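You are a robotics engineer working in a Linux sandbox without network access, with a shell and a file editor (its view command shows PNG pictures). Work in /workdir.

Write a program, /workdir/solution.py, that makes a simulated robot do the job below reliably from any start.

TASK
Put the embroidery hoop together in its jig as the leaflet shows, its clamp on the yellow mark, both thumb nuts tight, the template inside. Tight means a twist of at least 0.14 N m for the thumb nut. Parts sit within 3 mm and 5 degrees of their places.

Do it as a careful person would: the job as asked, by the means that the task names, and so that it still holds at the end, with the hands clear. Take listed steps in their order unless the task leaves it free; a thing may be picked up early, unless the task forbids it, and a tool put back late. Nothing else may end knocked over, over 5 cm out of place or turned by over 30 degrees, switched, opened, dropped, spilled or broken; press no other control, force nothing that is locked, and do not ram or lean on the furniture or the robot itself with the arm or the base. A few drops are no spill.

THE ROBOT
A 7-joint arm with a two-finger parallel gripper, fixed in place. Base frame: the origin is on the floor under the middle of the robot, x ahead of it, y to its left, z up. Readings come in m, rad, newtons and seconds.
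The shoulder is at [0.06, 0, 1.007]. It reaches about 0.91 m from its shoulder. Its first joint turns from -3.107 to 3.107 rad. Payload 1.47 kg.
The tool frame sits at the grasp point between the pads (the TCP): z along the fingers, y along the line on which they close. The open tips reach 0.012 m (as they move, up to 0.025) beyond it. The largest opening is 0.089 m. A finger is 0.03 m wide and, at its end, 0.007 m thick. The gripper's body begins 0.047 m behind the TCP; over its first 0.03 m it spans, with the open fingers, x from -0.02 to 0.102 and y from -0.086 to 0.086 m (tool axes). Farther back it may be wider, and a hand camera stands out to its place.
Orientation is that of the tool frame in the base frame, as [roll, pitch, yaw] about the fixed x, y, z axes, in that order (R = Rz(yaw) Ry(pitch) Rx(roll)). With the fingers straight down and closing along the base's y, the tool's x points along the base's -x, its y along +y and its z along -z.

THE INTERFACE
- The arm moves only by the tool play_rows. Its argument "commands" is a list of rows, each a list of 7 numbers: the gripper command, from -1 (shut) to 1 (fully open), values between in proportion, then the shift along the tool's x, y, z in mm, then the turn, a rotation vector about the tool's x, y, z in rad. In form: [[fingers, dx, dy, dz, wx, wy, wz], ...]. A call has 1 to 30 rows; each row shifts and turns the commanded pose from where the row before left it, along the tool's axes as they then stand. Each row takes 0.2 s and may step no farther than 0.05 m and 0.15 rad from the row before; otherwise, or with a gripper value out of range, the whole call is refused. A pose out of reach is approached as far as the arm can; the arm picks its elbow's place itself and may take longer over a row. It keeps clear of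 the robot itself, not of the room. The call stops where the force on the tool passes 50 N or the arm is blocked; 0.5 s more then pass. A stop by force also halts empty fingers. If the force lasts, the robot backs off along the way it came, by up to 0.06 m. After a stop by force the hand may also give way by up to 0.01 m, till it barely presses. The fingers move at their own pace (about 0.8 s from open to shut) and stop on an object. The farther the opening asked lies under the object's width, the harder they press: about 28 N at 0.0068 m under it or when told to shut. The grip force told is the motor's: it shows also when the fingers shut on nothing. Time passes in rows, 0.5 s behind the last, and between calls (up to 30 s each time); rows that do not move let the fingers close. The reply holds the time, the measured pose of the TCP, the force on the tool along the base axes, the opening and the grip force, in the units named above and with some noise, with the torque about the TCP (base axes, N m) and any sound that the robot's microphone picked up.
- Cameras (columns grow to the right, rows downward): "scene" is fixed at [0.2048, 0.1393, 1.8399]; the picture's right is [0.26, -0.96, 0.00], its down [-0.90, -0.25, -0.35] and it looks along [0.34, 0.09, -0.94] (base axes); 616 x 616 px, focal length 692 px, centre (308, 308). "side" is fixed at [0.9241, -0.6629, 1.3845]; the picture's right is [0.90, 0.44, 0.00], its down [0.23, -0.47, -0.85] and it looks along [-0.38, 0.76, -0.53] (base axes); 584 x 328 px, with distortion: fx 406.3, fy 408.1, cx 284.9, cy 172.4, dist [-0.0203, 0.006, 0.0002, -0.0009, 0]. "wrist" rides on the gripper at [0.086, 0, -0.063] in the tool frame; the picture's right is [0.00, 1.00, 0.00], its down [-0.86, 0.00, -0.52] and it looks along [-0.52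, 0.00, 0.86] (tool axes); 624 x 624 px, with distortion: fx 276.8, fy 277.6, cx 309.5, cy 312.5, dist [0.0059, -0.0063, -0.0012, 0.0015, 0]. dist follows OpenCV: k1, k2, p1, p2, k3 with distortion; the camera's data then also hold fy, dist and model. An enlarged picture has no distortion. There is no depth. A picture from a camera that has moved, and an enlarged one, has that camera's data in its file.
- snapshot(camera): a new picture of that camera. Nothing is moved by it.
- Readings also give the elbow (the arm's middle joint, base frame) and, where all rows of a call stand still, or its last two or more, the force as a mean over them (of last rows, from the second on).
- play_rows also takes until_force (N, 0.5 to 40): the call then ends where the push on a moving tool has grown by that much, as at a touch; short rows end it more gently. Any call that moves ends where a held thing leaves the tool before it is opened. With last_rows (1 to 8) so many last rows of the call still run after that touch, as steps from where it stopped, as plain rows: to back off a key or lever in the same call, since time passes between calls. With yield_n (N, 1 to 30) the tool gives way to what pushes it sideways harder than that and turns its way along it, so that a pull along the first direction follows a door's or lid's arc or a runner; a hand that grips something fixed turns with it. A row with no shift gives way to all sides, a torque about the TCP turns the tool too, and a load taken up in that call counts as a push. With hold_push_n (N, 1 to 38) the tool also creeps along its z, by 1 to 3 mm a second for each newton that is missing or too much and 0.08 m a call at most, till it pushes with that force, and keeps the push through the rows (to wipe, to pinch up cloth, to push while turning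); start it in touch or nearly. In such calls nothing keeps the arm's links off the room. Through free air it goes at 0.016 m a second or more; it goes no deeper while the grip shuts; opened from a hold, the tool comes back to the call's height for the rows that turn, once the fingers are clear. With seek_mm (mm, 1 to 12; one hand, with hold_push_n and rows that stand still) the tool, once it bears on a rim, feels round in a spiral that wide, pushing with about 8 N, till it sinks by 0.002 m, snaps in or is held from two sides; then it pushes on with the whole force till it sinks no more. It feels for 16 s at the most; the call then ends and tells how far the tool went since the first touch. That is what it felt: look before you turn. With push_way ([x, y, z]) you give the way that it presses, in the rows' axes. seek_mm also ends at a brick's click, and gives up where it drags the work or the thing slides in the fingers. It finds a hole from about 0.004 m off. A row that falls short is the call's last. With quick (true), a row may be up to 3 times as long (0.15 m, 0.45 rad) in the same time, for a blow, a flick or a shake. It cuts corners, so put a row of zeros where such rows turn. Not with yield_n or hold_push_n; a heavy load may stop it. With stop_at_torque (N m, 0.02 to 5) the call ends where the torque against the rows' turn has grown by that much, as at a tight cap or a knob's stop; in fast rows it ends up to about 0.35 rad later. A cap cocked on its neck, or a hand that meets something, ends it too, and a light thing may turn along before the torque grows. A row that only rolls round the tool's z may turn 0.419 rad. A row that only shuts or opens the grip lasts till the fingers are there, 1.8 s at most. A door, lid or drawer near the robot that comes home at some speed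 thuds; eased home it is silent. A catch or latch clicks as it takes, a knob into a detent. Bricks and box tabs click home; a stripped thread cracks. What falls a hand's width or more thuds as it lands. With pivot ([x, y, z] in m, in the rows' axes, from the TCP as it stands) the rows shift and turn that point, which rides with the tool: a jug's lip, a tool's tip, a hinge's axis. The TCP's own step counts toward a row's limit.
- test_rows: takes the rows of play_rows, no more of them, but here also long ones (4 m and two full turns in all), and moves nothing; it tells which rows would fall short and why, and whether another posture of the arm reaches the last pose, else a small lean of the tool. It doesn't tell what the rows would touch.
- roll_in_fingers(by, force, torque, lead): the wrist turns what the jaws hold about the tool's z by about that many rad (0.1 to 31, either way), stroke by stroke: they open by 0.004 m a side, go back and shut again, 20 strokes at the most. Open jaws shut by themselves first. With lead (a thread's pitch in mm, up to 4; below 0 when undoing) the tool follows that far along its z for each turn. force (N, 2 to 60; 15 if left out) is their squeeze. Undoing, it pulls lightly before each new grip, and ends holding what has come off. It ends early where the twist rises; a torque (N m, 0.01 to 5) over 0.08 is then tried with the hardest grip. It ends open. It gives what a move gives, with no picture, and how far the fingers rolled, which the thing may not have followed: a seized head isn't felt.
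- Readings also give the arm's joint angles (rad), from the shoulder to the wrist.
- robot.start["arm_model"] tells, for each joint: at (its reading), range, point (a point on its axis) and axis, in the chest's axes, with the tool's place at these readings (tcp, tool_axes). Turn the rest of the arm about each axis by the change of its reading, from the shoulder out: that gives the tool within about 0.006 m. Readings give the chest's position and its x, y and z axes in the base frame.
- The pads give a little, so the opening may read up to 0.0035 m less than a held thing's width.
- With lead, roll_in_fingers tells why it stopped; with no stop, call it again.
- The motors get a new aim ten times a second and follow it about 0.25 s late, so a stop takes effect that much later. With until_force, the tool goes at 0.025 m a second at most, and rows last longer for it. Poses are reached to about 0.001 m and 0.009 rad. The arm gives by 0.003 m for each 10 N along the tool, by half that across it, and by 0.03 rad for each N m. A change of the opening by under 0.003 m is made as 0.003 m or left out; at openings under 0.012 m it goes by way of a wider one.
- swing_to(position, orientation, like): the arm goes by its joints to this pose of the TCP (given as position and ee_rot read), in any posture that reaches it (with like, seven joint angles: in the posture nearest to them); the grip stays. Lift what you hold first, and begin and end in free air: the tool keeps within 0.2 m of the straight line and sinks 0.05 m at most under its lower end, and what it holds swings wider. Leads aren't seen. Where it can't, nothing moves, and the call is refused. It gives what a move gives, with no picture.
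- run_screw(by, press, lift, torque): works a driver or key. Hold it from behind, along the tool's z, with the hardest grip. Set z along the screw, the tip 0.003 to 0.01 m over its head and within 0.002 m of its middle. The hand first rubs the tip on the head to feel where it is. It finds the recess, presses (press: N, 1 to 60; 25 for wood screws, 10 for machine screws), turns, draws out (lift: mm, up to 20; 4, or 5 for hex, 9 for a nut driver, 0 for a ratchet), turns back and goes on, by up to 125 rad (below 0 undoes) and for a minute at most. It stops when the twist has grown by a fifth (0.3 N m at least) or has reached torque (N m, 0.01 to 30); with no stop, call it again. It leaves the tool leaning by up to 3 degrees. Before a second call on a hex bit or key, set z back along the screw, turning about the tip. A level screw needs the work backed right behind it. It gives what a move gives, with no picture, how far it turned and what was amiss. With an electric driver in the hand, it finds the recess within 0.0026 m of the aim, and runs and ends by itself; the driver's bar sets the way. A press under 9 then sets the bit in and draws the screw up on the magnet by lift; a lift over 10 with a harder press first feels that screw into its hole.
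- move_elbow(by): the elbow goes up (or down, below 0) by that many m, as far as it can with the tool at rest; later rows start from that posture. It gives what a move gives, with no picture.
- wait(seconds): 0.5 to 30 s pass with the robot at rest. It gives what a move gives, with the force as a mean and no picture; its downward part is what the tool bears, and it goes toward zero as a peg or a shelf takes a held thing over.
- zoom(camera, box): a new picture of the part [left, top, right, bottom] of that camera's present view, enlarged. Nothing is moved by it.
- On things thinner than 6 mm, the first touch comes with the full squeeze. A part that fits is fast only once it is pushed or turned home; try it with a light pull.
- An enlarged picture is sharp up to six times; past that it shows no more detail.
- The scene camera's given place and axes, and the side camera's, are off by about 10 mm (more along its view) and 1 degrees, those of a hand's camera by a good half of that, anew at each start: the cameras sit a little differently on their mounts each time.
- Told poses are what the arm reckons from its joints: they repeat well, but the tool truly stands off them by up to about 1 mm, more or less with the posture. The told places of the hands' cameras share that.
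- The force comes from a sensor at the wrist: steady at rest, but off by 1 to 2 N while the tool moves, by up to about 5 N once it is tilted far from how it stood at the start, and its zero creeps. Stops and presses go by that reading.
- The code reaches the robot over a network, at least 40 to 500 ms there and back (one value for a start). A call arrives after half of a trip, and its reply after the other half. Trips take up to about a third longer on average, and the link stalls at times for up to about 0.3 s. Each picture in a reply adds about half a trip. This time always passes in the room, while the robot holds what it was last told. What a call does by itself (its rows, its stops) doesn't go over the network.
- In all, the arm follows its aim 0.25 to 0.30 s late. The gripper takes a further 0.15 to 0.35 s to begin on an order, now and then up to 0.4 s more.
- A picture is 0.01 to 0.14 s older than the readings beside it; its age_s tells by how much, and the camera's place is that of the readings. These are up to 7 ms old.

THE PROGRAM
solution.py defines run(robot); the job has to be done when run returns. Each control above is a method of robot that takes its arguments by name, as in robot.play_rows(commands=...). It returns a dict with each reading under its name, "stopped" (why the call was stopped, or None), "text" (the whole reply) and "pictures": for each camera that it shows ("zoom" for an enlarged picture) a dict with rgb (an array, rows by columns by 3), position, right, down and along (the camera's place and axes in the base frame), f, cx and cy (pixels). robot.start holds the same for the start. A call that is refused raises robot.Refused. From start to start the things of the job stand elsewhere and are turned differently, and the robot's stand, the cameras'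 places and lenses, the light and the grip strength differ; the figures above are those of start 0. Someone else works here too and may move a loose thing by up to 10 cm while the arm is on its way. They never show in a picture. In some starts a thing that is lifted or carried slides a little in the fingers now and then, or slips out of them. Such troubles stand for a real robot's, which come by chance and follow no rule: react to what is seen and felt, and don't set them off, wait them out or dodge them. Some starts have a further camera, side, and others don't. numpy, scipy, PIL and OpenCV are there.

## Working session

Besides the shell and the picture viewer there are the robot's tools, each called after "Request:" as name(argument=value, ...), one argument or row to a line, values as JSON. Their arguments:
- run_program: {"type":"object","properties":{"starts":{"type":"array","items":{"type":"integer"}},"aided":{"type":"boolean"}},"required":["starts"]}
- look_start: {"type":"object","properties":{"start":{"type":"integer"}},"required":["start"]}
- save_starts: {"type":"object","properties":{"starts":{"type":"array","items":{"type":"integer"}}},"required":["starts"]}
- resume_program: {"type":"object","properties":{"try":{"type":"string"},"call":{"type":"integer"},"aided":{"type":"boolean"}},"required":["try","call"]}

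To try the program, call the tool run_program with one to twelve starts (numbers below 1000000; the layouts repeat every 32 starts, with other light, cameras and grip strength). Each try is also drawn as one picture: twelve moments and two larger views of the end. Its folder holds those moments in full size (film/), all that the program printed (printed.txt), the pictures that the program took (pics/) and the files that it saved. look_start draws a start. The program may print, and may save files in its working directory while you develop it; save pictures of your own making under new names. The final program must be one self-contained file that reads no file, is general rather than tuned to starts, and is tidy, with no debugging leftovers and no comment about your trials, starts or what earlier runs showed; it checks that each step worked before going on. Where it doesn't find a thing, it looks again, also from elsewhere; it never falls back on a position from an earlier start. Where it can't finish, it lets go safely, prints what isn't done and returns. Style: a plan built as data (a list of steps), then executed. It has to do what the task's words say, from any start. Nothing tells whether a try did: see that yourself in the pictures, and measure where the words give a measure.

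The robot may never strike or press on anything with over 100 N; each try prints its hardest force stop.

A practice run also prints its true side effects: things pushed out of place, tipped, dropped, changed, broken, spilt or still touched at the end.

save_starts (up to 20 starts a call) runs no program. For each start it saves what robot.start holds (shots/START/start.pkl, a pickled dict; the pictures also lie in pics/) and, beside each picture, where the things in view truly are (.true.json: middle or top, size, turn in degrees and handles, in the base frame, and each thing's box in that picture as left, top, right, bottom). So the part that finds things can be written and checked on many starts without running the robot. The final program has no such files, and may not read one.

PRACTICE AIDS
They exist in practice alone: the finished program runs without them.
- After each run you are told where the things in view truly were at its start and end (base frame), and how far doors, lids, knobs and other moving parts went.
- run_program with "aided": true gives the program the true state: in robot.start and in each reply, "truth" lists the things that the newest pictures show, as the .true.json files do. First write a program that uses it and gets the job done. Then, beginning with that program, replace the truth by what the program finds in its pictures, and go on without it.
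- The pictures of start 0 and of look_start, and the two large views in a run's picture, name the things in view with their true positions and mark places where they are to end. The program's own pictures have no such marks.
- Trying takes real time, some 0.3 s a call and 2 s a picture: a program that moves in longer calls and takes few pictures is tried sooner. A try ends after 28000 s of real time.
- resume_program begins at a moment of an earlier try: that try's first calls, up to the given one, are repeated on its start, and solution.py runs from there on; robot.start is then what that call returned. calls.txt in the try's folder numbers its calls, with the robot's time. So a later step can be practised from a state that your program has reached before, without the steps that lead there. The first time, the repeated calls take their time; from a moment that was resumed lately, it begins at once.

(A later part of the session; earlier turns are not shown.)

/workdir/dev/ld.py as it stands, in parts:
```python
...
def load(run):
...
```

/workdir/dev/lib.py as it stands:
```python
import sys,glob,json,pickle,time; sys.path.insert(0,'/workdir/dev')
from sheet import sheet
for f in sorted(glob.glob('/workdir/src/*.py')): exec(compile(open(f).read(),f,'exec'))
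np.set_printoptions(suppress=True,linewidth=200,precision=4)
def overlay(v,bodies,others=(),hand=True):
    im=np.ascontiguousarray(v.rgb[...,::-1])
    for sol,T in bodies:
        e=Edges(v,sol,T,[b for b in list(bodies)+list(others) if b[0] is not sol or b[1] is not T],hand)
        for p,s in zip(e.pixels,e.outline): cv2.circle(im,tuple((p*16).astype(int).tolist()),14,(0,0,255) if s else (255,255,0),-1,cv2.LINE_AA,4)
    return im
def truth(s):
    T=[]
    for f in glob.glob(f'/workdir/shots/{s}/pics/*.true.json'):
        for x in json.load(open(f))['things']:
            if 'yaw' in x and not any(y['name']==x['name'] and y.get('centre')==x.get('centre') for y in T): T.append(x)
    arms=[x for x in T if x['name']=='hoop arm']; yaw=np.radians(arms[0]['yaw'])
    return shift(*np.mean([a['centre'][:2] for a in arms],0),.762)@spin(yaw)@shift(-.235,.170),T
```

```bash
cd /workdir && cat src/f_job.py; cat dev/hooks.py dev/build.py dev/pr.sh dev/replay.py
```

```text
# ---------------------------------------------------------------- the job

JIG_HEIGHT = 0.762
CARRY_HEIGHT = 0.045
LOOK_BACK = 0.06
MOST_ROLL = 2.6


class Thing:
    def __init__(self, part, T):
        self.part, self.pose = part, T

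    @property
    def body(self):
        return self.part.solids, self.pose

    @property
    def middle(self):
        return apply(self.pose, self.part.middle)


class Workplace:
    """What is known of the jig and the parts, and the ways to look at them and to move among them."""

    def __init__(self, robot):
        self.arm = Arm(robot)
        self.kinematics = self.arm.kinematics
        self.jig = None
        self.gains = np.ones(3, np.float32)
        self.loose, self.placed = [], []
        self.held = self.grip = None

    def bodies(self, without=None):
        things = [t.body for t in self.loose + self.placed if t is not without]
        return [(JIG, self.jig)] + things

    def hand_points(self, opening):
        return np.r_[finger_points(opening), BODY_POINTS]

    def moving_points(self):
        points = self.hand_points(self.arm.opening)
        return points if self.held is None else np.r_[points, apply(self.grip, self.held.part.corners)]

    def room(self, poses, points):
        """The least distance from the tall things round the board."""
        swept = np.concatenate([apply(T, points) for T in poses])
        return gaps(swept, [(LEAFLET + BESIDE_BOARD, self.jig)]).min()

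    def raised(self, T):
        lowest = apply(T, self.moving_points())[:, 2].min()
        return self.kinematics.within_reach(shift(z=max(0.0, self.jig[2, 3] + CARRY_HEIGHT - lowest)) @ T)

    def in_front(self, T):
        x, y, z = apply(inv(self.jig), T[:3, 3])
        return self.kinematics.within_reach(pose(apply(self.jig, (np.clip(x, -0.2, 0.3), min(y, -0.05), z)), T[:3, :3]))

    def travel(self, goal):
        """Goes up, across and down to the goal, by way of the board's front where the straight way is narrow."""
        start, end = self.raised(self.arm.aim), self.raised(goal)
        ways = [[start, *first, *second, end]
                for first in ([], [self.in_front(start)]) for second in ([], [self.in_front(end)])]
        points = self.moving_points()

        def clearance(way):
            poses = [between(A, B, share, self.kinematics.turn(A, B))
                     for A, B in zip(way, way[1:]) for share in np.linspace(0, 1, 12)]
            return min(self.room(poses, points), 0.03)

        for T in max(ways, key=clearance) + [goal]:
            if max(apart(self.arm.aim, T)) > 1e-4:
                self.arm.move(T, self.kinematics.turn(self.arm.aim, T), 0.045 if self.held is None else 0.03)

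    def look_at(self, point, direction, distance, lean=0.0):
        """A wrist picture of a point (jig frame) from so far along the tool."""
        self.travel(self.kinematics.within_reach(self.jig @ downward(point, direction, lean) @ shift(z=-distance)))
        self.arm.rest()
        return self.arm.snapshot()

    def outward(self, point):
        """The heading, in the jig's frame, from the shoulder to a point of that frame."""
        return self.kinematics.bearing(self.jig @ shift(*point)) - heading(self.jig)

    def find_jig(self):
        arm, start = self.arm, self.arm.robot.start["pictures"]
        views = [View(p, camera_pose(p)) for name, p in start.items() if name != "wrist"] + [arm.wrist_view(start["wrist"])]
        for bearing in (0.0, 0.7, -0.7, None):
            jig, quality = max((spot_jig(view, JIG_HEIGHT) for view in views), key=lambda found: found[1])
            if quality > 0.5:
                self.jig = level(jig)
                arm.swing(self.lookout(self.kinematics.bearing(jig)))
                return
            if bearing is not None:
                arm.swing(self.lookout(bearing))
                scene = arm.robot.snapshot(camera="scene")["pictures"]["scene"]
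                views = [View(scene, camera_pose(scene)), arm.snapshot()]
        raise Trouble("the jig isn't in sight")

    def lookout(self, bearing):
        x, y, _ = self.kinematics.shoulder + apply(spin(bearing), (0.42, 0, 0))
        return downward((x, y, JIG_HEIGHT + 0.33), bearing)

    def calibrate(self):
        """Measures the jig's pose and the wrist camera's true mount from views all round the jig."""
        views, sightings = [], []
        for direction, distance, lean in ((0, 0.17, 0), (0.3, 0.11, 0.35), (1.57, 0.12, 0), (1.57, 0.15, 0.3),
                                          (2.85, 0.11, 0.35), (3.14, 0.17, 0)):
            view = self.look_at((0, -0.02, 0), direction, distance, lean)
            jig, quality = spot_jig(view, self.jig[2, 3])
            print("calibration view", round(quality, 2))  # DEV
            if quality > 0.45:
                views.append(view)
                sightings.append(jig)
        if len(views) < 4:
            raise Trouble("the jig doesn't show clearly")
        jig, mount = first_mount(views, sightings, self.arm.mount)
        for view in views:
            view.camera = view.tool @ mount
        jig, self.arm.mount = refine_mount(views, jig, mount)
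        self.jig = level(jig)
        print("jig", self.jig[:3, 3].round(4), np.degrees(heading(jig)).round(2), "mount", (self.arm.mount[:3, 3] / MM).round(1), [round(match([v], JIG, self.jig), 2) for v in views])  # DEV
        if match(views, JIG, self.jig) < 0.5:
            raise Trouble("the views of the jig don't agree")

    def sightings(self, view, part):
        """Where a view shows something like the part, apart from what is already in the jig."""
        gains = white_balance(view, self.jig)
        self.gains = self.gains if gains is None else gains
        masks = [(LEAFLET + MARK, self.jig)] + [t.body for t in self.placed]
        return spot(view, part, self.jig, self.gains, self.jig_level(part), masks)

    def jig_level(self, part):
        return REST_Z if part is ARM else BOARD_Z

    def survey(self, wanted, turn=0.0):
        """Finds the loose parts from above the middle and both ends of the board."""
        found = []
        for point, lean in (((0.27, -0.05, 0), 0.3), ((0, -0.15, 0), 0.1), ((-0.25, -0.06, 0), 0.2)):
            view = self.look_at(point, self.outward(point) + turn, 0.27, lean)
            found += [(score, Thing(part, T)) for part in set(wanted) for score, T in self.sightings(view, part)]
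        self.loose, missing = [], list(wanted)
        for score, thing in sorted(found, key=lambda f: -f[0]):
            points = apply(thing.pose, thing.part.points)
            taken = any(norm(t.middle - thing.middle) < 0.02 or np.median(gaps(points, [t.body])) < 0.006
                        for t in self.loose)
            if thing.part in missing and score > 0.45 and not taken:
                missing.remove(thing.part)
                self.loose.append(thing)
                print("survey", thing.part.name, round(score, 2), show(inv(self.jig) @ thing.pose))  # DEV

    def measure(self, thing, views):
        """Fits a lying part's pose to the views: flat on one of the levels, or else leaning. Returns the match."""
        part, others = thing.part, self.bodies(thing)
        first = inv(self.jig) @ thing.pose
        best = (thing.pose, 0.0)
        for floor in sorted((BOARD_Z, REST_Z, TABLE_Z), key=lambda z: abs(z - first[2, 3])):
            middle = views[0].meets(thing.middle, self.jig[2, 3] + floor + part.middle[2])
            T = shift(*middle) @ spin(heading(thing.pose)) @ shift(*-part.middle)
            T = slide(views[0], part.solids, T, 0.012, 0.15 if part.period else 0.0, others, part.middle)
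            sigma = (0.01, 0.1 * MM, 0.001, 0.2 if part.period else 1e-4)
            found = fit(views, part.solids, T, sigma, 3 * MM, others, pivot=part.middle)
            best = max(best, found, key=lambda f: f[1])
            if best[1] > part.good:
                break
        else:
            for lean in ((0, 0, 0), (0.3, 0, 0), (-0.3, 0, 0), (0, 0.3, 0), (0, -0.3, 0)):
                T = nudged(best[0], np.r_[0, 0, 0, self.jig[:3, :3] @ lean * min(1, 0.02 / part.radius)], apply(best[0], part.middle))
                found = fit(views, part.solids, T, (0.01, 0.005, 0.2, 0.2 if part.period else 1e-4), 3 * MM, others, pivot=part.middle)
                if found[1] > best[1] + 0.05:
                    best = found
        print("measure", part.name, round(best[1], 2), show(inv(self.jig) @ best[0]))  # DEV
        draw("measure", views, [(part.solids, best[0])], others)  # DEV
        if best[1] > 0.6 * part.good:
            thing.pose = best[0]
        return best[1]

    def pictures_of(self, points):
        self.arm.rest()
        return [self.arm.snapshot(), self.arm.zoom(points)]

    def inspect(self, thing):
        """Measures a loose part from where the hand is; looks round for it if it has been moved."""
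        part = thing.part
        views = self.pictures_of(apply(thing.pose, part.corners))
        if self.measure(thing, views) > 0.6 * part.good:
            return
        for _, T in self.sightings(views[0], part)[:3]:
            moved = Thing(part, T)
            known = any(t is not thing and t.part is part and norm(t.middle - moved.middle) < 0.015 for t in self.loose)
            if not known and self.measure(moved, views[:1]) > 0.5 * part.good:
                thing.pose = moved.pose
                return
        self.loose.remove(thing)
        raise Trouble(f"the {part.name} isn't where it was seen")

    def strain(self, T, opening, near):
        """How awkward a pose of the hand is: by its roll and by how near it comes to other things."""
        points = self.hand_points(opening)
        roll = abs(self.kinematics.roll(T))
        if roll > MOST_ROLL or self.kinematics.solve(T) is None:
            return np.inf
        gap = gaps(apply(T, points), near).min()
        room = self.room([T, T @ shift(z=-LOOK_BACK)], points)
        if gap < 0.3 * MM or room < 8 * MM:
            return np.inf
        return 0.1 * roll ** 2 + 3 * max(0.0, roll - 2.2) + 0.6 * max(0.0, 3 - gap / MM) + 0.1 * max(0.0, 25 - room / MM)

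    def choose(self, thing, seats):
        """The best grasp of a part, with the part's pose (of those that look alike) and the seat that go with it."""
        part = thing.part
        near = self.bodies(thing) + [(BOARD, self.jig)]
        in_jig = [(JIG, self.jig)] + [t.body for t in self.placed]
        alike = [thing.pose @ spin(a) for a in np.arange(0, 6.2, part.period or 7)]
        best = (np.inf, None)
        for grasp in sorted(part.grasps, key=lambda g: g.cost):
            if grasp.cost > best[0]:
                break
            taking, T = min(((self.strain(T @ grasp.pose, grasp.opening, near), T) for T in alike), key=lambda f: f[0])
            if grasp.cost + taking < best[0]:
                putting, seat = min(((self.strain(S @ grasp.pose, grasp.width + 0.006, in_jig), S) for S in seats),
                                    key=lambda f: f[0])
                if grasp.cost + taking + putting < best[0]:
                    best = (grasp.cost + taking + putting, (grasp, T, seat))
        if best[1] is None:
            raise Trouble(f"there is no way to take the {part.name}")
        print("choose", part.name, round(best[0], 2), "lean", best[1][0].lean, "at", (best[1][0].pose[:3, 3] / MM).round(1), "rolls", round(self.kinematics.roll(best[1][1] @ best[1][0].pose), 2), round(self.kinematics.roll(best[1][2] @ best[1][0].pose), 2))  # DEV
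        return best[1]

    def reach_for(self, thing, seats):
        """Brings the open fingers round a loose part. Returns the grasp and the seat that suits it."""
        arm = self.arm

        def still_there(tolerance):
            expected = thing.pose
            self.inspect(thing)
            return np.linalg.norm(apply(thing.pose, grasp.pose[:3, 3]) - apply(expected, grasp.pose[:3, 3])) < tolerance \
                and apart(expected, thing.pose)[1] < 12 * tolerance

        for _ in range(5):
            grasp, thing.pose, seat = self.choose(thing, seats)
            self.travel(self.kinematics.within_reach(thing.pose @ grasp.pose @ shift(z=-LOOK_BACK)))
            arm.open_to(grasp.opening)
            if not still_there(8 * MM):
                continue
            goal = thing.pose @ grasp.pose
            arm.move(goal @ shift(z=-0.035), step=0.015)
            if not arm.feel(goal, 5, step=0.003) and still_there(2.5 * MM):
                arm.settle(thing.pose @ grasp.pose, (0, 0, tip_reach(grasp.width)))
                return grasp, seat
            arm.move(arm.aim @ shift(z=-0.035), step=0.012)
        raise Trouble(f"the fingers don't get round the {thing.part.name}")

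    def pick(self, thing, seats):
        """Takes a loose part and lifts it. Returns the seat that suits the grasp."""
        arm, part = self.arm, thing.part
        grasp, seat = self.reach_for(thing, seats)
        self.grip = inv(arm.pose) @ thing.pose
        arm.shut()
        print("shut", part.name, arm.opening, arm.reply["grasp_force"], arm.reply["contact_force"])  # DEV
        if not -0.005 < arm.opening - grasp.width < 0.003:
            raise Trouble(f"the fingers missed the {part.name}")
        self.loose.remove(thing)
        self.held, arm.holding = thing, True
        arm.move(shift(z=0.012) @ arm.aim, step=0.006)
        arm.move(self.raised(arm.aim), step=0.015)
        self.measure_grip(self.pictures_of(apply(arm.pose @ self.grip, part.corners)))
        return seat

    def measure_grip(self, views):
        """Measures how the held part sits in the fingers."""
        part, tool = self.held.part, views[0].tool
        before = tool @ self.grip
        pivot = apply(inv(self.grip), (0, 0, tip_reach(self.arm.opening) - 0.005))
        sigma = (2 * MM, 1 * MM, 0.04, 0.04 if part.period else 1e-4)
        T, quality = fit(views, part.solids, before, sigma, 2.5 * MM, pivot=pivot)
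        print("grip", part.name, round(quality, 2), "change", show(inv(before) @ T), "w", self.arm.opening)  # DEV
        draw("grip", views, [(part.solids, T)])  # DEV
        if quality < 0.4 * part.good:
            raise Dropped(f"the {part.name} doesn't show in the fingers")
        self.grip = inv(tool) @ T
        self.held.pose = T


# ================= development hooks =================
import pickle, traceback, time, os
np.set_printoptions(suppress=True, linewidth=200, precision=4)
_N = [0]
DRAW = True
def show(T):
    return "[%.2f %.2f %.2f | %.2f %.2f %.2f]" % (*(T[:3, 3] / MM), *np.degrees(rotvec(T)))
def draw(tag, views, bodies, others=()):
    if not DRAW: return
    ims = []
    for v in views:
        im = np.ascontiguousarray(v.rgb[..., ::-1])
        for sol, T in bodies:
            e = Edges(v, sol, T, [b for b in list(bodies) + list(others) if b[0] is not sol or b[1] is not T])
            for p, s in zip(e.pixels, e.outline):
                cv2.circle(im, tuple((p * 16).astype(int).tolist()), 14, (0, 0, 255) if s else (255, 255, 0), -1, cv2.LINE_AA, 4)
        ims.append(cv2.resize(im, (624, 624)))
    _N[0] += 1
    cv2.imwrite("ov_%03d_%s.jpg" % (_N[0], tag), np.hstack(ims), [cv2.IMWRITE_JPEG_QUALITY, 88])
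    print("   (ov %d)" % _N[0])
class _Logged:
    def __init__(self, robot):
        self._r, self.start, self.Refused, self.log = robot, robot.start, robot.Refused, []
        self.log.append(("start", {}, self._pack(robot.start)))
    def _pack(self, r):
        r = dict(r)
        r["pictures"] = {k: dict(p, rgb=cv2.imencode(".png", np.ascontiguousarray(p["rgb"]))[1]) for k, p in r.get("pictures", {}).items()}
        return r
    def __getattr__(self, name):
        def call(**k):
            r = getattr(self._r, name)(**k)
            self.log.append((name, k, self._pack(r)))
            if r.get("stopped") or name == "roll_in_fingers" or "sound" in r.get("text", "") or "heard" in r.get("text", ""):
                print("   <%d %s> %s" % (len(self.log) - 1, name, " / ".join(l for l in r["text"].split("\n") if not l.startswith(("position", "ee_rot", "joint", "elbow", "chest")))[:600]))
            return r
        return call
_run = run
def run(robot):
    robot = _Logged(robot)
    t = time.process_time()
    try:
        _run(robot)
    except Exception:
        traceback.print_exc(file=__import__("sys").stdout)
    finally:
        print("calls", len(robot.log), "cpu %.0f" % (time.process_time() - t))
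        pickle.dump(robot.log, open("log.pkl", "wb"))
import sys,glob
mode=sys.argv[1] if len(sys.argv)>1 else 'dev'
s=''.join(open(f).read() for f in sorted(glob.glob('/workdir/src/*.py')))
if mode=='final':
    s=''.join(l for l in s.splitlines(True) if not l.rstrip().endswith('# DEV'))
else:
    for f in sys.argv[2:]: s+='\n\n'+open(f).read()
    s+=open('/workdir/dev/hooks.py').read()
open('/workdir/solution.py','w').write(s)
compile(s,'solution.py','exec'); print(mode,len(s.splitlines()),'lines')
#!/bin/bash
# condensed print of a run: pr.sh 009_start7 [width]
cat /workdir/runs/$1*/printed.txt | grep -v "^   (ov" | grep -v "^calibration\|^survey" | grep -v "play_rows>.*force on the tool changed" | sed 's/stopped in row \([0-9]*\): the force.*got/touch@\1/' | cut -c1-${2:-200}
"""replay(run): runs solution.py's run() on logged replies, collecting the (tag, views, bodies, others) of each draw()."""
import pickle,sys,os,io,contextlib,numpy as np,cv2
def unpack(r):
    r=dict(r); r['pictures']={k:dict(p,rgb=cv2.imdecode(p['rgb'],1)) for k,p in r.get('pictures',{}).items()}; return r
class Done(BaseException): pass
class Replay:
    class Refused(Exception): pass
    def __init__(s,run):
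        s.log=pickle.load(open(f'/workdir/runs/{run}/log.pkl','rb')); s.i=0; s.start=unpack(s.log[0][2])
    def __getattr__(s,name):
        def call(**k):
            s.i+=1
            if s.i>=len(s.log) or s.log[s.i][0]!=name: raise Done(f'diverged at {s.i}: {name}')
            return unpack(s.log[s.i][2])
        return call
def views_of(run,G,mount=None):
    """all wrist views of a run with the given mount: {call index: View}"""
    R=Replay(run); a=G['Arm'](R); out={}
    if mount is not None: a.mount=mount
    for i,(n,k,r) in enumerate(R.log):
        if 'position' in r: a.reply=r
        if n in('snapshot','zoom') and k['camera']=='wrist':
            out[i]=a.wrist_view(list(unpack(r)['pictures'].values())[0])
    return a,out
def calibrated(run,G):
    R=Replay(run); job=G['Assembly'](R)
    with contextlib.redirect_stdout(io.StringIO()):
        job.find_jig(); job.calibrate()
    a,V=views_of(run,G,job.arm.mount)
    return job,V
```

```bash
cd /workdir; cat dev/t9.py; cat dev/t3.py; ls runs; ls dev; nproc; free -g
```

```text
exec(open('/workdir/solution.py').read()); DRAW=False
import sys; sys.path.insert(0,'/workdir/dev')
from replay import *; from sheet import sheet
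def held_fit(views,part,before,opening):
    tool=views[0].tool; pivot=apply(inv(before)@tool,(0,0,tip_reach(opening)-.005))
    sig=(1*MM,2*MM,.03,.03 if part.period else 1e-4); t=.15 if part.period else 0
    starts=[before,search(views[0],part.solids,before,region((.006,.001,.009),(0,0,0),tool),pivot=pivot),
            search(views[0],part.solids,before,region((.006,.001,.009),(.12,.25,t),tool),pivot=pivot)]
    return [fit(views,part.solids,T,sig,1.5*MM,pivot=pivot) for T in starts]
for run in ('009_start0','009_start7'):
    job,V=calibrated(run,globals())
    ks=[i for i in V if i+1 in V and V[i].opening<.0325]
    for i in ks:
        w=V[i].opening; v=[V[i],V[i+1]]
        if run=='009_start0':
            if w>.01: continue
            part=INNER; before=shift(z=.061)@job.jig@shift(.35498,.04309,-.016)@spin(np.radians(2.2))
            before=shift(*(V[i].tool[:3,3]-V[ks[-2]].tool[:3,3]))@job.jig@shift(.35498,.04309,-.016)@spin(np.radians(2.2))
        elif w>.031: part=ARM; before=V[i].tool@inv(ARM.grasps[0].pose)
        elif abs(w-.0207)<.0002 and (inv(job.jig)@V[i].tool)[0,3]<.2: part=NUT; before=V[i].tool@inv(NUT.grasps[0].pose)
        else: continue
        t=time.time(); F=held_fit(v,part,before,w)
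        print(i,part.name,' '.join('%.2f %s'%(q,show(inv(before)@T)) for T,q in F),'%.1fs'%(time.time()-t))
exec(open('/workdir/solution.py').read())
import sys; sys.path.insert(0,'/workdir/dev')
exec(open('/workdir/dev/lib.py').read().split('def truth')[1].join(['import glob,json\ndef truth','']))
NAMES={OUTER:'outer ring',INNER:'inner ring',ARM:'hoop arm',NUT:'thumb nut',TEMPLATE:'centring template'}
for s in range(16):
    d=pickle.load(open(f'/workdir/shots/{s}/start.pkl','rb')); J,TH=truth(s)
    class R: start=d
    job=Assembly(R); job.jig=J
    for part,n in NAMES.items():
        for x in TH:
            if x['name']==n and not any(norm(t.middle[:2]-x['centre'][:2])<.01 for t in job.loose):
                job.loose.append(Thing(part,shift(*x['centre'][:2],.761 if part is ARM else .746)@spin(np.radians(x['yaw']))@shift(*-part.middle*[1,1,0])))
    print('--',s)
    for st in plan():
        th=next(t for t in job.loose if t.part is st.part); t0=time.time()
        try: job.choose(th,[shift(z=st.free)@S for S in job.seats(st)])
        except Trouble as e: print(e)
        job.loose.remove(th); th.pose=J@st.seat; job.placed.append(th)
001_start0
003_start0
004_start7
005_start7
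006_start7
007_start0
008_start0
009_start0
009_start7
base.py
build.py
e1.py
e2.py
e3.py
f1.py
f1b.py
f2.py
f3.py
f4.py
f5.py
f6.py
hooks.py
jig7.pkl
jig7b.pkl
jig7c.pkl
jig7d.pkl
ld.py
lib.py
pr.sh
replay.py
s1.png
s2.png
shape.py
shape2.py
sheet.py
src_v1
t1.py
t2.py
t3.py
t4.py
t5.py
t6.py
t7.py
t8.py
t9.py
2
               total        used        free      shared  buff/cache   available
Mem:               3           0           3           0           0           3
Swap:              0           0           0
```

View /workdir/start0/pics/000_scene.png

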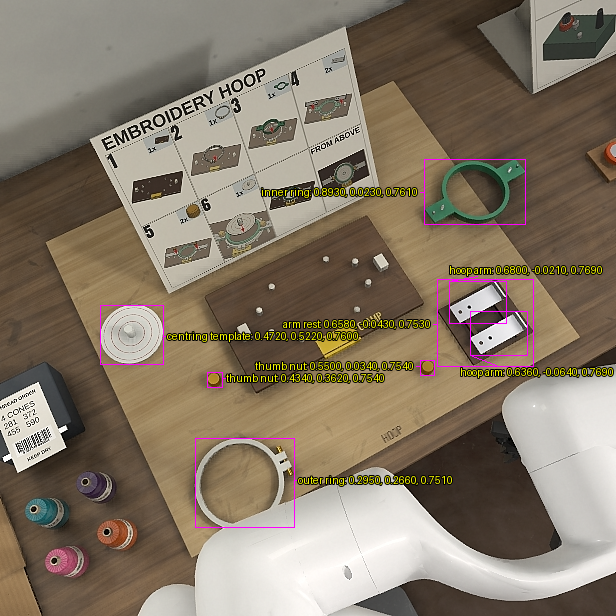

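```bash
cd /workdir && bash dev/pr.sh 009_start7 220 | head -90
```

```text
jig [0.5059 0.35   0.7621] -44.96 mount [ 86.    0.4 -73.5] [0.88, 0.87, 0.85, 0.85, 0.8, 0.88]
== the outer ring in the jig, its clamp on the yellow mark
choose outer ring 1.47 lean 0.0 at [  0.  -70.6  26.4] rolls 1.8 -1.71
measure outer ring 0.81 [-266.37 -139.00 -15.88 | -0.04 -0.07 -171.51]
measure outer ring 0.78 [-266.31 -138.76 -15.96 | -0.02 -0.12 -171.60]
shut outer ring 0.0241 24.5 [-0.2, 0.0, -0.4]
grip outer ring 0.86 change [0.24 0.60 -0.29 | 0.09 -0.24 0.19] w 0.0241
grip outer ring 0.86 change [0.00 -0.13 0.11 | 0.04 -0.01 -0.09] w 0.0241
base 0.9 [-0.58 0.06 -0.02 | -0.00 -0.00 -0.01]
above [-0.21 -0.22 13.74 | 0.03 -0.04 0.22]
lowered [-0.23 0.36 0.17 | 0.21 -0.16 0.22] touch@15 [0.0, 0.4, 0.0] [-0.05, 0.02, 0.0]
check outer ring 0.82 [-0.54 0.60 0.25 | 0.19 -0.05 0.17]
== the inner ring in the outer ring
choose inner ring 1.16 lean 0 at [ 19.  -52.2  30.4] rolls 0.73 1.05
measure inner ring 0.92 [310.73 -16.38 -15.99 | 0.01 -0.05 -8.42]
measure inner ring 0.92 [310.91 -16.37 -16.00 | -0.03 -0.06 -8.48]
shut inner ring 0.0089 25.0 [-0.2, -0.2, -0.1]
grip inner ring 0.98 change [-0.07 -0.11 0.09 | -0.06 -0.09 0.21] w 0.0089
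grip inner ring 0.91 change [0.12 -0.12 0.07 | -0.19 -0.17 -0.03] w 0.0089
base 0.89 [-0.16 -0.22 0.06 | 0.02 0.03 0.17]
above [0.99 0.26 7.78 | -0.09 -0.01 0.00]
lowered [0.63 0.33 -0.22 | -0.09 -0.01 0.00] None [0.2, -0.1, -0.8] [-0.02, 0.05, 0.01]
check inner ring 0.83 [-0.36 0.53 0.01 | 0.05 -0.07 0.05]
== the right arm on its ear
choose hoop arm 0.99 lean 0 at [42.   0.  19.2] rolls -2.21 -1.89
measure hoop arm 0.96 [201.74 -139.35 -1.08 | -0.00 -0.03 -0.01]
measure hoop arm 0.94 [201.49 -139.16 -1.09 | -0.00 -0.05 -0.01]
shut hoop arm 0.0314 24.9 [-0.3, 0.1, 0.3]
grip hoop arm 0.88 change [-0.15 0.03 0.27 | 0.23 -0.04 0.03] w 0.0314
grip hoop arm 0.92 change [-0.03 -0.00 -0.03 | 0.02 0.01 0.05] w 0.0314
base 0.99 [-0.00 0.06 -0.00 | 0.00 -0.00 -0.03]
above [-0.25 -0.00 14.80 | 0.20 -0.12 0.06]
lowered [-0.27 0.70 0.14 | 0.20 -0.07 0.06] None [0.1, -0.2, 1.2] [0.0, 0.07, 0.01]
check hoop arm 0.9 [-0.22 1.20 0.38 | -0.42 0.03 0.06]
== the left arm on its ear
choose hoop arm 1.19 lean 0 at [42.   0.  19.2] rolls -2.29 1.66
measure hoop arm 0.95 [201.75 -201.27 -1.07 | 0.00 -0.04 0.02]
measure hoop arm 0.95 [201.54 -201.26 -1.12 | -0.01 -0.03 0.00]
shut hoop arm 0.0318 24.1 [0.2, -0.4, 0.4]
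grip hoop arm 0.92 change [0.17 -0.07 0.35 | -0.39 -0.07 -0.11] w 0.0318
grip hoop arm 0.76 change [0.22 0.06 -4.26 | 0.07 -2.73 -0.24] w 0.0318
base 0.96 [0.00 0.43 0.02 | 0.00 0.00 0.03]
above [-0.25 -0.38 15.67 | -0.17 0.32 0.08]
lowered [0.57 -0.14 2.19 | -0.11 0.21 0.08] touch@16 [-0.1, -0.3, 0.5] [0.02, 0.06, 0.02]
grip hoop arm 0.75 change [-0.09 -0.06 0.09 | -3.16 1.12 0.24] w 0.0318
base 0.87 [-0.15 0.36 0.03 | 0.00 0.00 0.07]
above [0.42 -0.08 15.71 | -0.17 0.13 0.11]
lowered [-0.00 -0.70 1.72 | -0.06 0.13 0.05] touch@16 [0.0, -0.4, 0.6] [0.04, 0.07, 0.01]
grip hoop arm 0.87 change [-0.15 0.00 0.29 | 2.82 0.71 0.07] w 0.0318
base 0.9 [-0.07 0.40 0.03 | -0.00 0.00 0.02]
above [0.99 -1.04 15.10 | 0.12 -0.07 0.17]
lowered [0.71 -0.41 0.10 | -0.05 -0.07 0.17] None [0.1, -0.5, 2.3] [0.03, 0.03, 0.0]
check hoop arm 0.92 [0.85 -1.48 0.33 | 0.58 0.27 0.36]
== the right thumb nut, tight
choose thumb nut 0.07 lean 0.0 at [ 0.   0.  29.8] rolls 0.18 0.8
measure thumb nut 0.89 [83.87 -128.22 -16.05 | -0.01 0.01 0.00]
measure thumb nut 0.89 [83.26 -128.47 -16.03 | -0.01 0.01 -0.00]
shut thumb nut 0.0207 24.7 [-0.3, 0.0, -0.1]
grip thumb nut 0.96 change [-0.13 -0.94 -0.76 | -1.13 0.18 0.00] w 0.0207
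grip thumb nut 0.97 change [0.04 -0.09 0.01 | -0.22 -0.09 -0.00] w 0.0207
base 0.84 [-0.70 0.00 -0.05 | 0.01 -0.01 -0.39]
above [0.09 0.08 12.03 | -0.12 -0.01 -0.18]
lowered [-0.09 -0.19 6.63 | -0.12 -0.01 -0.18] touch@8 [0.2, 0.2, -0.4] [-0.03, 0.06, 0.01]
grip thumb nut 0.94 change [0.20 0.31 0.28 | 0.31 -0.24 -0.00] w 0.0207
   <234 roll_in_fingers> time: 433.6 / contact_force: [-0.3, 0.3, -0.1] / mean force: [-0.24, 0.29, -0.13] / moment: [-0.03, -0.04, 0.0] / width: 0.0326 / grasp_force: 0.1 / fingers rolled: 6.301 / strokes: 4
rolled [-0.59 -0.70 35.73 | -172.81 -44.02 -1.27] [0.518, 0.518, 0.024, 1.792, -0.016, 0.799, 0.836] {'stopped': None, 'time': 433.6, 'position': [0.5574, 0.2976, 0.818], 'ee_rot': [-3.117, -0.021, -0.286], 'contact_forc
nut 0.95 [-0.04 -0.79 4.43 | 0.00 0.44 -30.47]
   <238 roll_in_fingers> time: 465.0 / contact_force: [0.1, -0.1, 0.1] / mean force: [-0.17, 0.15, -0.09] / moment: [0.03, 0.03, 0.01] / width: 0.0326 / grasp_force: 0.0 / fingers rolled: 6.301 / strokes: 4
rolled [-0.94 -0.77 34.73 | -172.99 -42.14 -0.55] [0.52, 0.518, 0.019, 1.796, 0.002, 0.794, 0.841] {'stopped': None, 'time': 465.0, 'position': [0.5571, 0.2978, 0.817], 'ee_rot': [-3.11, -0.014, -0.307], 'contact_force':
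nut 0.93 [-0.44 -0.69 3.68 | -0.50 0.20 -30.47]
   <242 roll_in_fingers> time: 532.4 / contact_force: [0.0, 0.0, 0.3] / mean force: [-0.05, 0.0, 0.2] / moment: [0.0, 0.01, 0.01] / width: 0.0326 / grasp_force: 0.1 / fingers rolled: 18.151 / strokes: 7
rolled [0.19 -0.77 32.73 | -97.90 148.91 1.45] [0.995, 0.59, -0.522, 1.784, 0.372, 0.833, 3.063] {'stopped': None, 'time': 532.4, 'position': [0.5579, 0.297, 0.815], 'ee_rot': [-3.138, 0.035, -2.763], 'contact_force': [0
nut 0.93 [0.53 -0.62 1.63 | -0.12 0.63 -30.47]
   <246 roll_in_fingers> time: 583.4 / contact_force: [0.0, -0.2, -0.1] / mean force: [0.07, 0.15, -0.08] / moment: [0.04, 0.01, 0.0] / width: 0.0326 / grasp_force: 0.0 / fingers rolled: 8.884 / strokes: 5 / stopped: the
rolled [0.62 -1.47 32.23 | -139.72 109.98 0.49] [0.864, 0.552, -0.368, 1.798, 0.251, 0.801, 2.496] {'stopped': 'the twist at the wrist rose to the torque asked for', 'time': 583.4, 'position': [0.5577, 0.2962, 0.8145], '
nut 0.97 [0.82 -0.21 0.48 | 0.21 0.14 -30.47]
   <250 roll_in_fingers> time: 598.5 / contact_force: [0.3, 0.2, 0.2] / mean force: [0.19, 0.03, 0.24] / moment: [-0.01, 0.07, 0.0] / width: 0.0326 / grasp_force: 0.1 / fingers rolled: 0.017 / strokes: 2 / stopped: the t
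rolled [0.48 -1.19 32.23 | -135.39 115.40 0.73] [0.876, 0.555, -0.382, 1.796, 0.262, 0.805, 2.567] {'stopped': 'the twist at the wrist rose to the torque asked for', 'time': 598.5, 'position': [0.5578, 0.2965, 0.8145], '
nut 0.95 [0.87 -0.16 0.11 | 0.47 0.12 -30.47]
check thumb nut 0.91 [1.02 -1.03 0.59 | -0.50 -0.20 0.00]
== the left thumb nut, tight
choose thumb nut 0.11 lean 0.0 at [ 0.   0.  29.8] rolls 0.17 -1.04
measure thumb nut 0.98 [-128.49 -233.35 -16.02 | -0.01 0.00 0.00]
measure thumb nut 0.97 [-128.66 -233.64 -16.03 | -0.01 0.00 -0.00]
shut thumb nut 0.0218 24.9 [0.4, 0.2, 0.1]
   <275 play_rows> time: 640.7 / contact_force: [0.4, 0.4, 0.1] / moment: [-0.05, 0.07, 0.0] / width: 0.0 / grasp_force: 19.0 / stopped in row 5: the held thing left the tool; the commanded pose is now the measured one
Traceback (most recent call last):
  File "solution.py", line 1353, in run
    _run(robot)
    ~~~~^^^^^^^
```

```bash
cd /workdir && ls runs/009_start7 | head -50 | tr '\n' ' '; cat dev/sheet.py; python - <<'E'
import json,glob
d=json.load(open(glob.glob('/workdir/shots/7/pics/*scene*.true.json')[0]))
for t in (d if isinstance(d,list) else d['things']): print({k:v for k,v in t.items() if k!='box'})
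E
```

```text
calls.txt film film.png log.pkl ov_001_measure.jpg ov_002_measure.jpg ov_003_grip.jpg ov_004_grip.jpg ov_005_base.jpg ov_006_check.jpg ov_007_measure.jpg ov_008_measure.jpg ov_009_grip.jpg ov_010_grip.jpg ov_011_base.jpg ov_012_check.jpg ov_013_measure.jpg ov_014_measure.jpg ov_015_grip.jpg ov_016_grip.jpg ov_017_base.jpg ov_018_check.jpg ov_019_measure.jpg ov_020_measure.jpg ov_021_grip.jpg ov_022_grip.jpg ov_023_base.jpg ov_024_grip.jpg ov_025_base.jpg ov_026_grip.jpg ov_027_base.jpg ov_028_check.jpg ov_029_measure.jpg ov_030_measure.jpg ov_031_grip.jpg ov_032_grip.jpg ov_033_base.jpg ov_034_grip.jpg ov_035_nut.jpg ov_036_nut.jpg ov_037_nut.jpg ov_038_nut.jpg ov_039_nut.jpg ov_040_check.jpg ov_041_measure.jpg ov_042_measure.jpg pics printed.txt solution.py import sys,pickle,numpy as np,cv2
def sheet(ims,cols,out,size=None):
    if size: ims=[cv2.resize(i,size,interpolation=cv2.INTER_AREA) for i in ims]
    h=max(i.shape[0] for i in ims); w=max(i.shape[1] for i in ims)
    rows=(len(ims)+cols-1)//cols
    S=np.zeros((rows*h,cols*w,3),np.uint8)
    for k,i in enumerate(ims):
        S[k//cols*h:k//cols*h+i.shape[0],k%cols*w:k%cols*w+i.shape[1]]=i
    cv2.imwrite(out,S)
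if __name__=="__main__":
    sheet([cv2.imread(p) for p in sys.argv[3:]],int(sys.argv[2]),sys.argv[1])
{'name': 'outer ring', 'centre': [0.224, 0.446, 0.751], 'size': [0.137, 0.152, 0.011], 'yaw': 144.0, 'tilt': 0, 'foot_top_z': [0.746, 0.757]}
{'name': 'inner ring', 'centre': [0.714, 0.119, 0.761], 'size': [0.2, 0.12, 0.03], 'yaw': -53.0, 'tilt': 0, 'foot_top_z': [0.746, 0.775]}
{'name': 'hoop arm', 'centre': [0.53, 0.042, 0.769], 'size': [0.088, 0.032, 0.016], 'yaw': -45.0, 'tilt': 0, 'foot_top_z': [0.761, 0.777]}
{'name': 'hoop arm', 'centre': [0.573, 0.086, 0.769], 'size': [0.088, 0.032, 0.016], 'yaw': -45.0, 'tilt': 0, 'foot_top_z': [0.761, 0.777]}
{'name': 'centring template', 'centre': [0.32, 0.575, 0.76], 'size': [0.104, 0.104, 0.028], 'yaw': 47.0, 'tilt': 0, 'foot_top_z': [0.746, 0.774]}
{'name': 'thumb nut', 'centre': [0.25, 0.276, 0.754], 'size': [0.022, 0.021, 0.016], 'yaw': -116.0, 'tilt': 0, 'foot_top_z': [0.746, 0.762]}
{'name': 'thumb nut', 'centre': [0.474, 0.2, 0.754], 'size': [0.022, 0.021, 0.016], 'yaw': 123.0, 'tilt': 0, 'foot_top_z': [0.746, 0.762]}
{'name': 'hoop jig', 'centre': [0.504, 0.349, 0.763], 'size': [0.32, 0.194, 0.034], 'yaw': -45.0, 'tilt': 0, 'foot_top_z': [0.746, 0.779]}
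{'name': 'hoop board', 'centre': [0.527, 0.371, 0.743], 'size': [0.72, 0.6, 0.006], 'yaw': -45.0, 'tilt': 0, 'foot_top_z': [0.74, 0.746]}
{'name': 'arm rest', 'centre': [0.552, 0.064, 0.753], 'size': [0.12, 0.11, 0.015], 'yaw': -45.0, 'tilt': 0, 'foot_top_z': [0.746, 0.761]}
{'name': 'leaflet', 'centre': [0.667, 0.512, 0.879], 'size': [0.42, 0.193, 0.265], 'yaw': -45.0, 'tilt': 0, 'foot_top_z': [0.746, 1.011]}
```

```bash
cd /workdir && python dev/sheet.py dev/s1.png 1 runs/009_start7/ov_019_measure.jpg runs/009_start7/ov_022_grip.jpg
```

```text
(no output)
```

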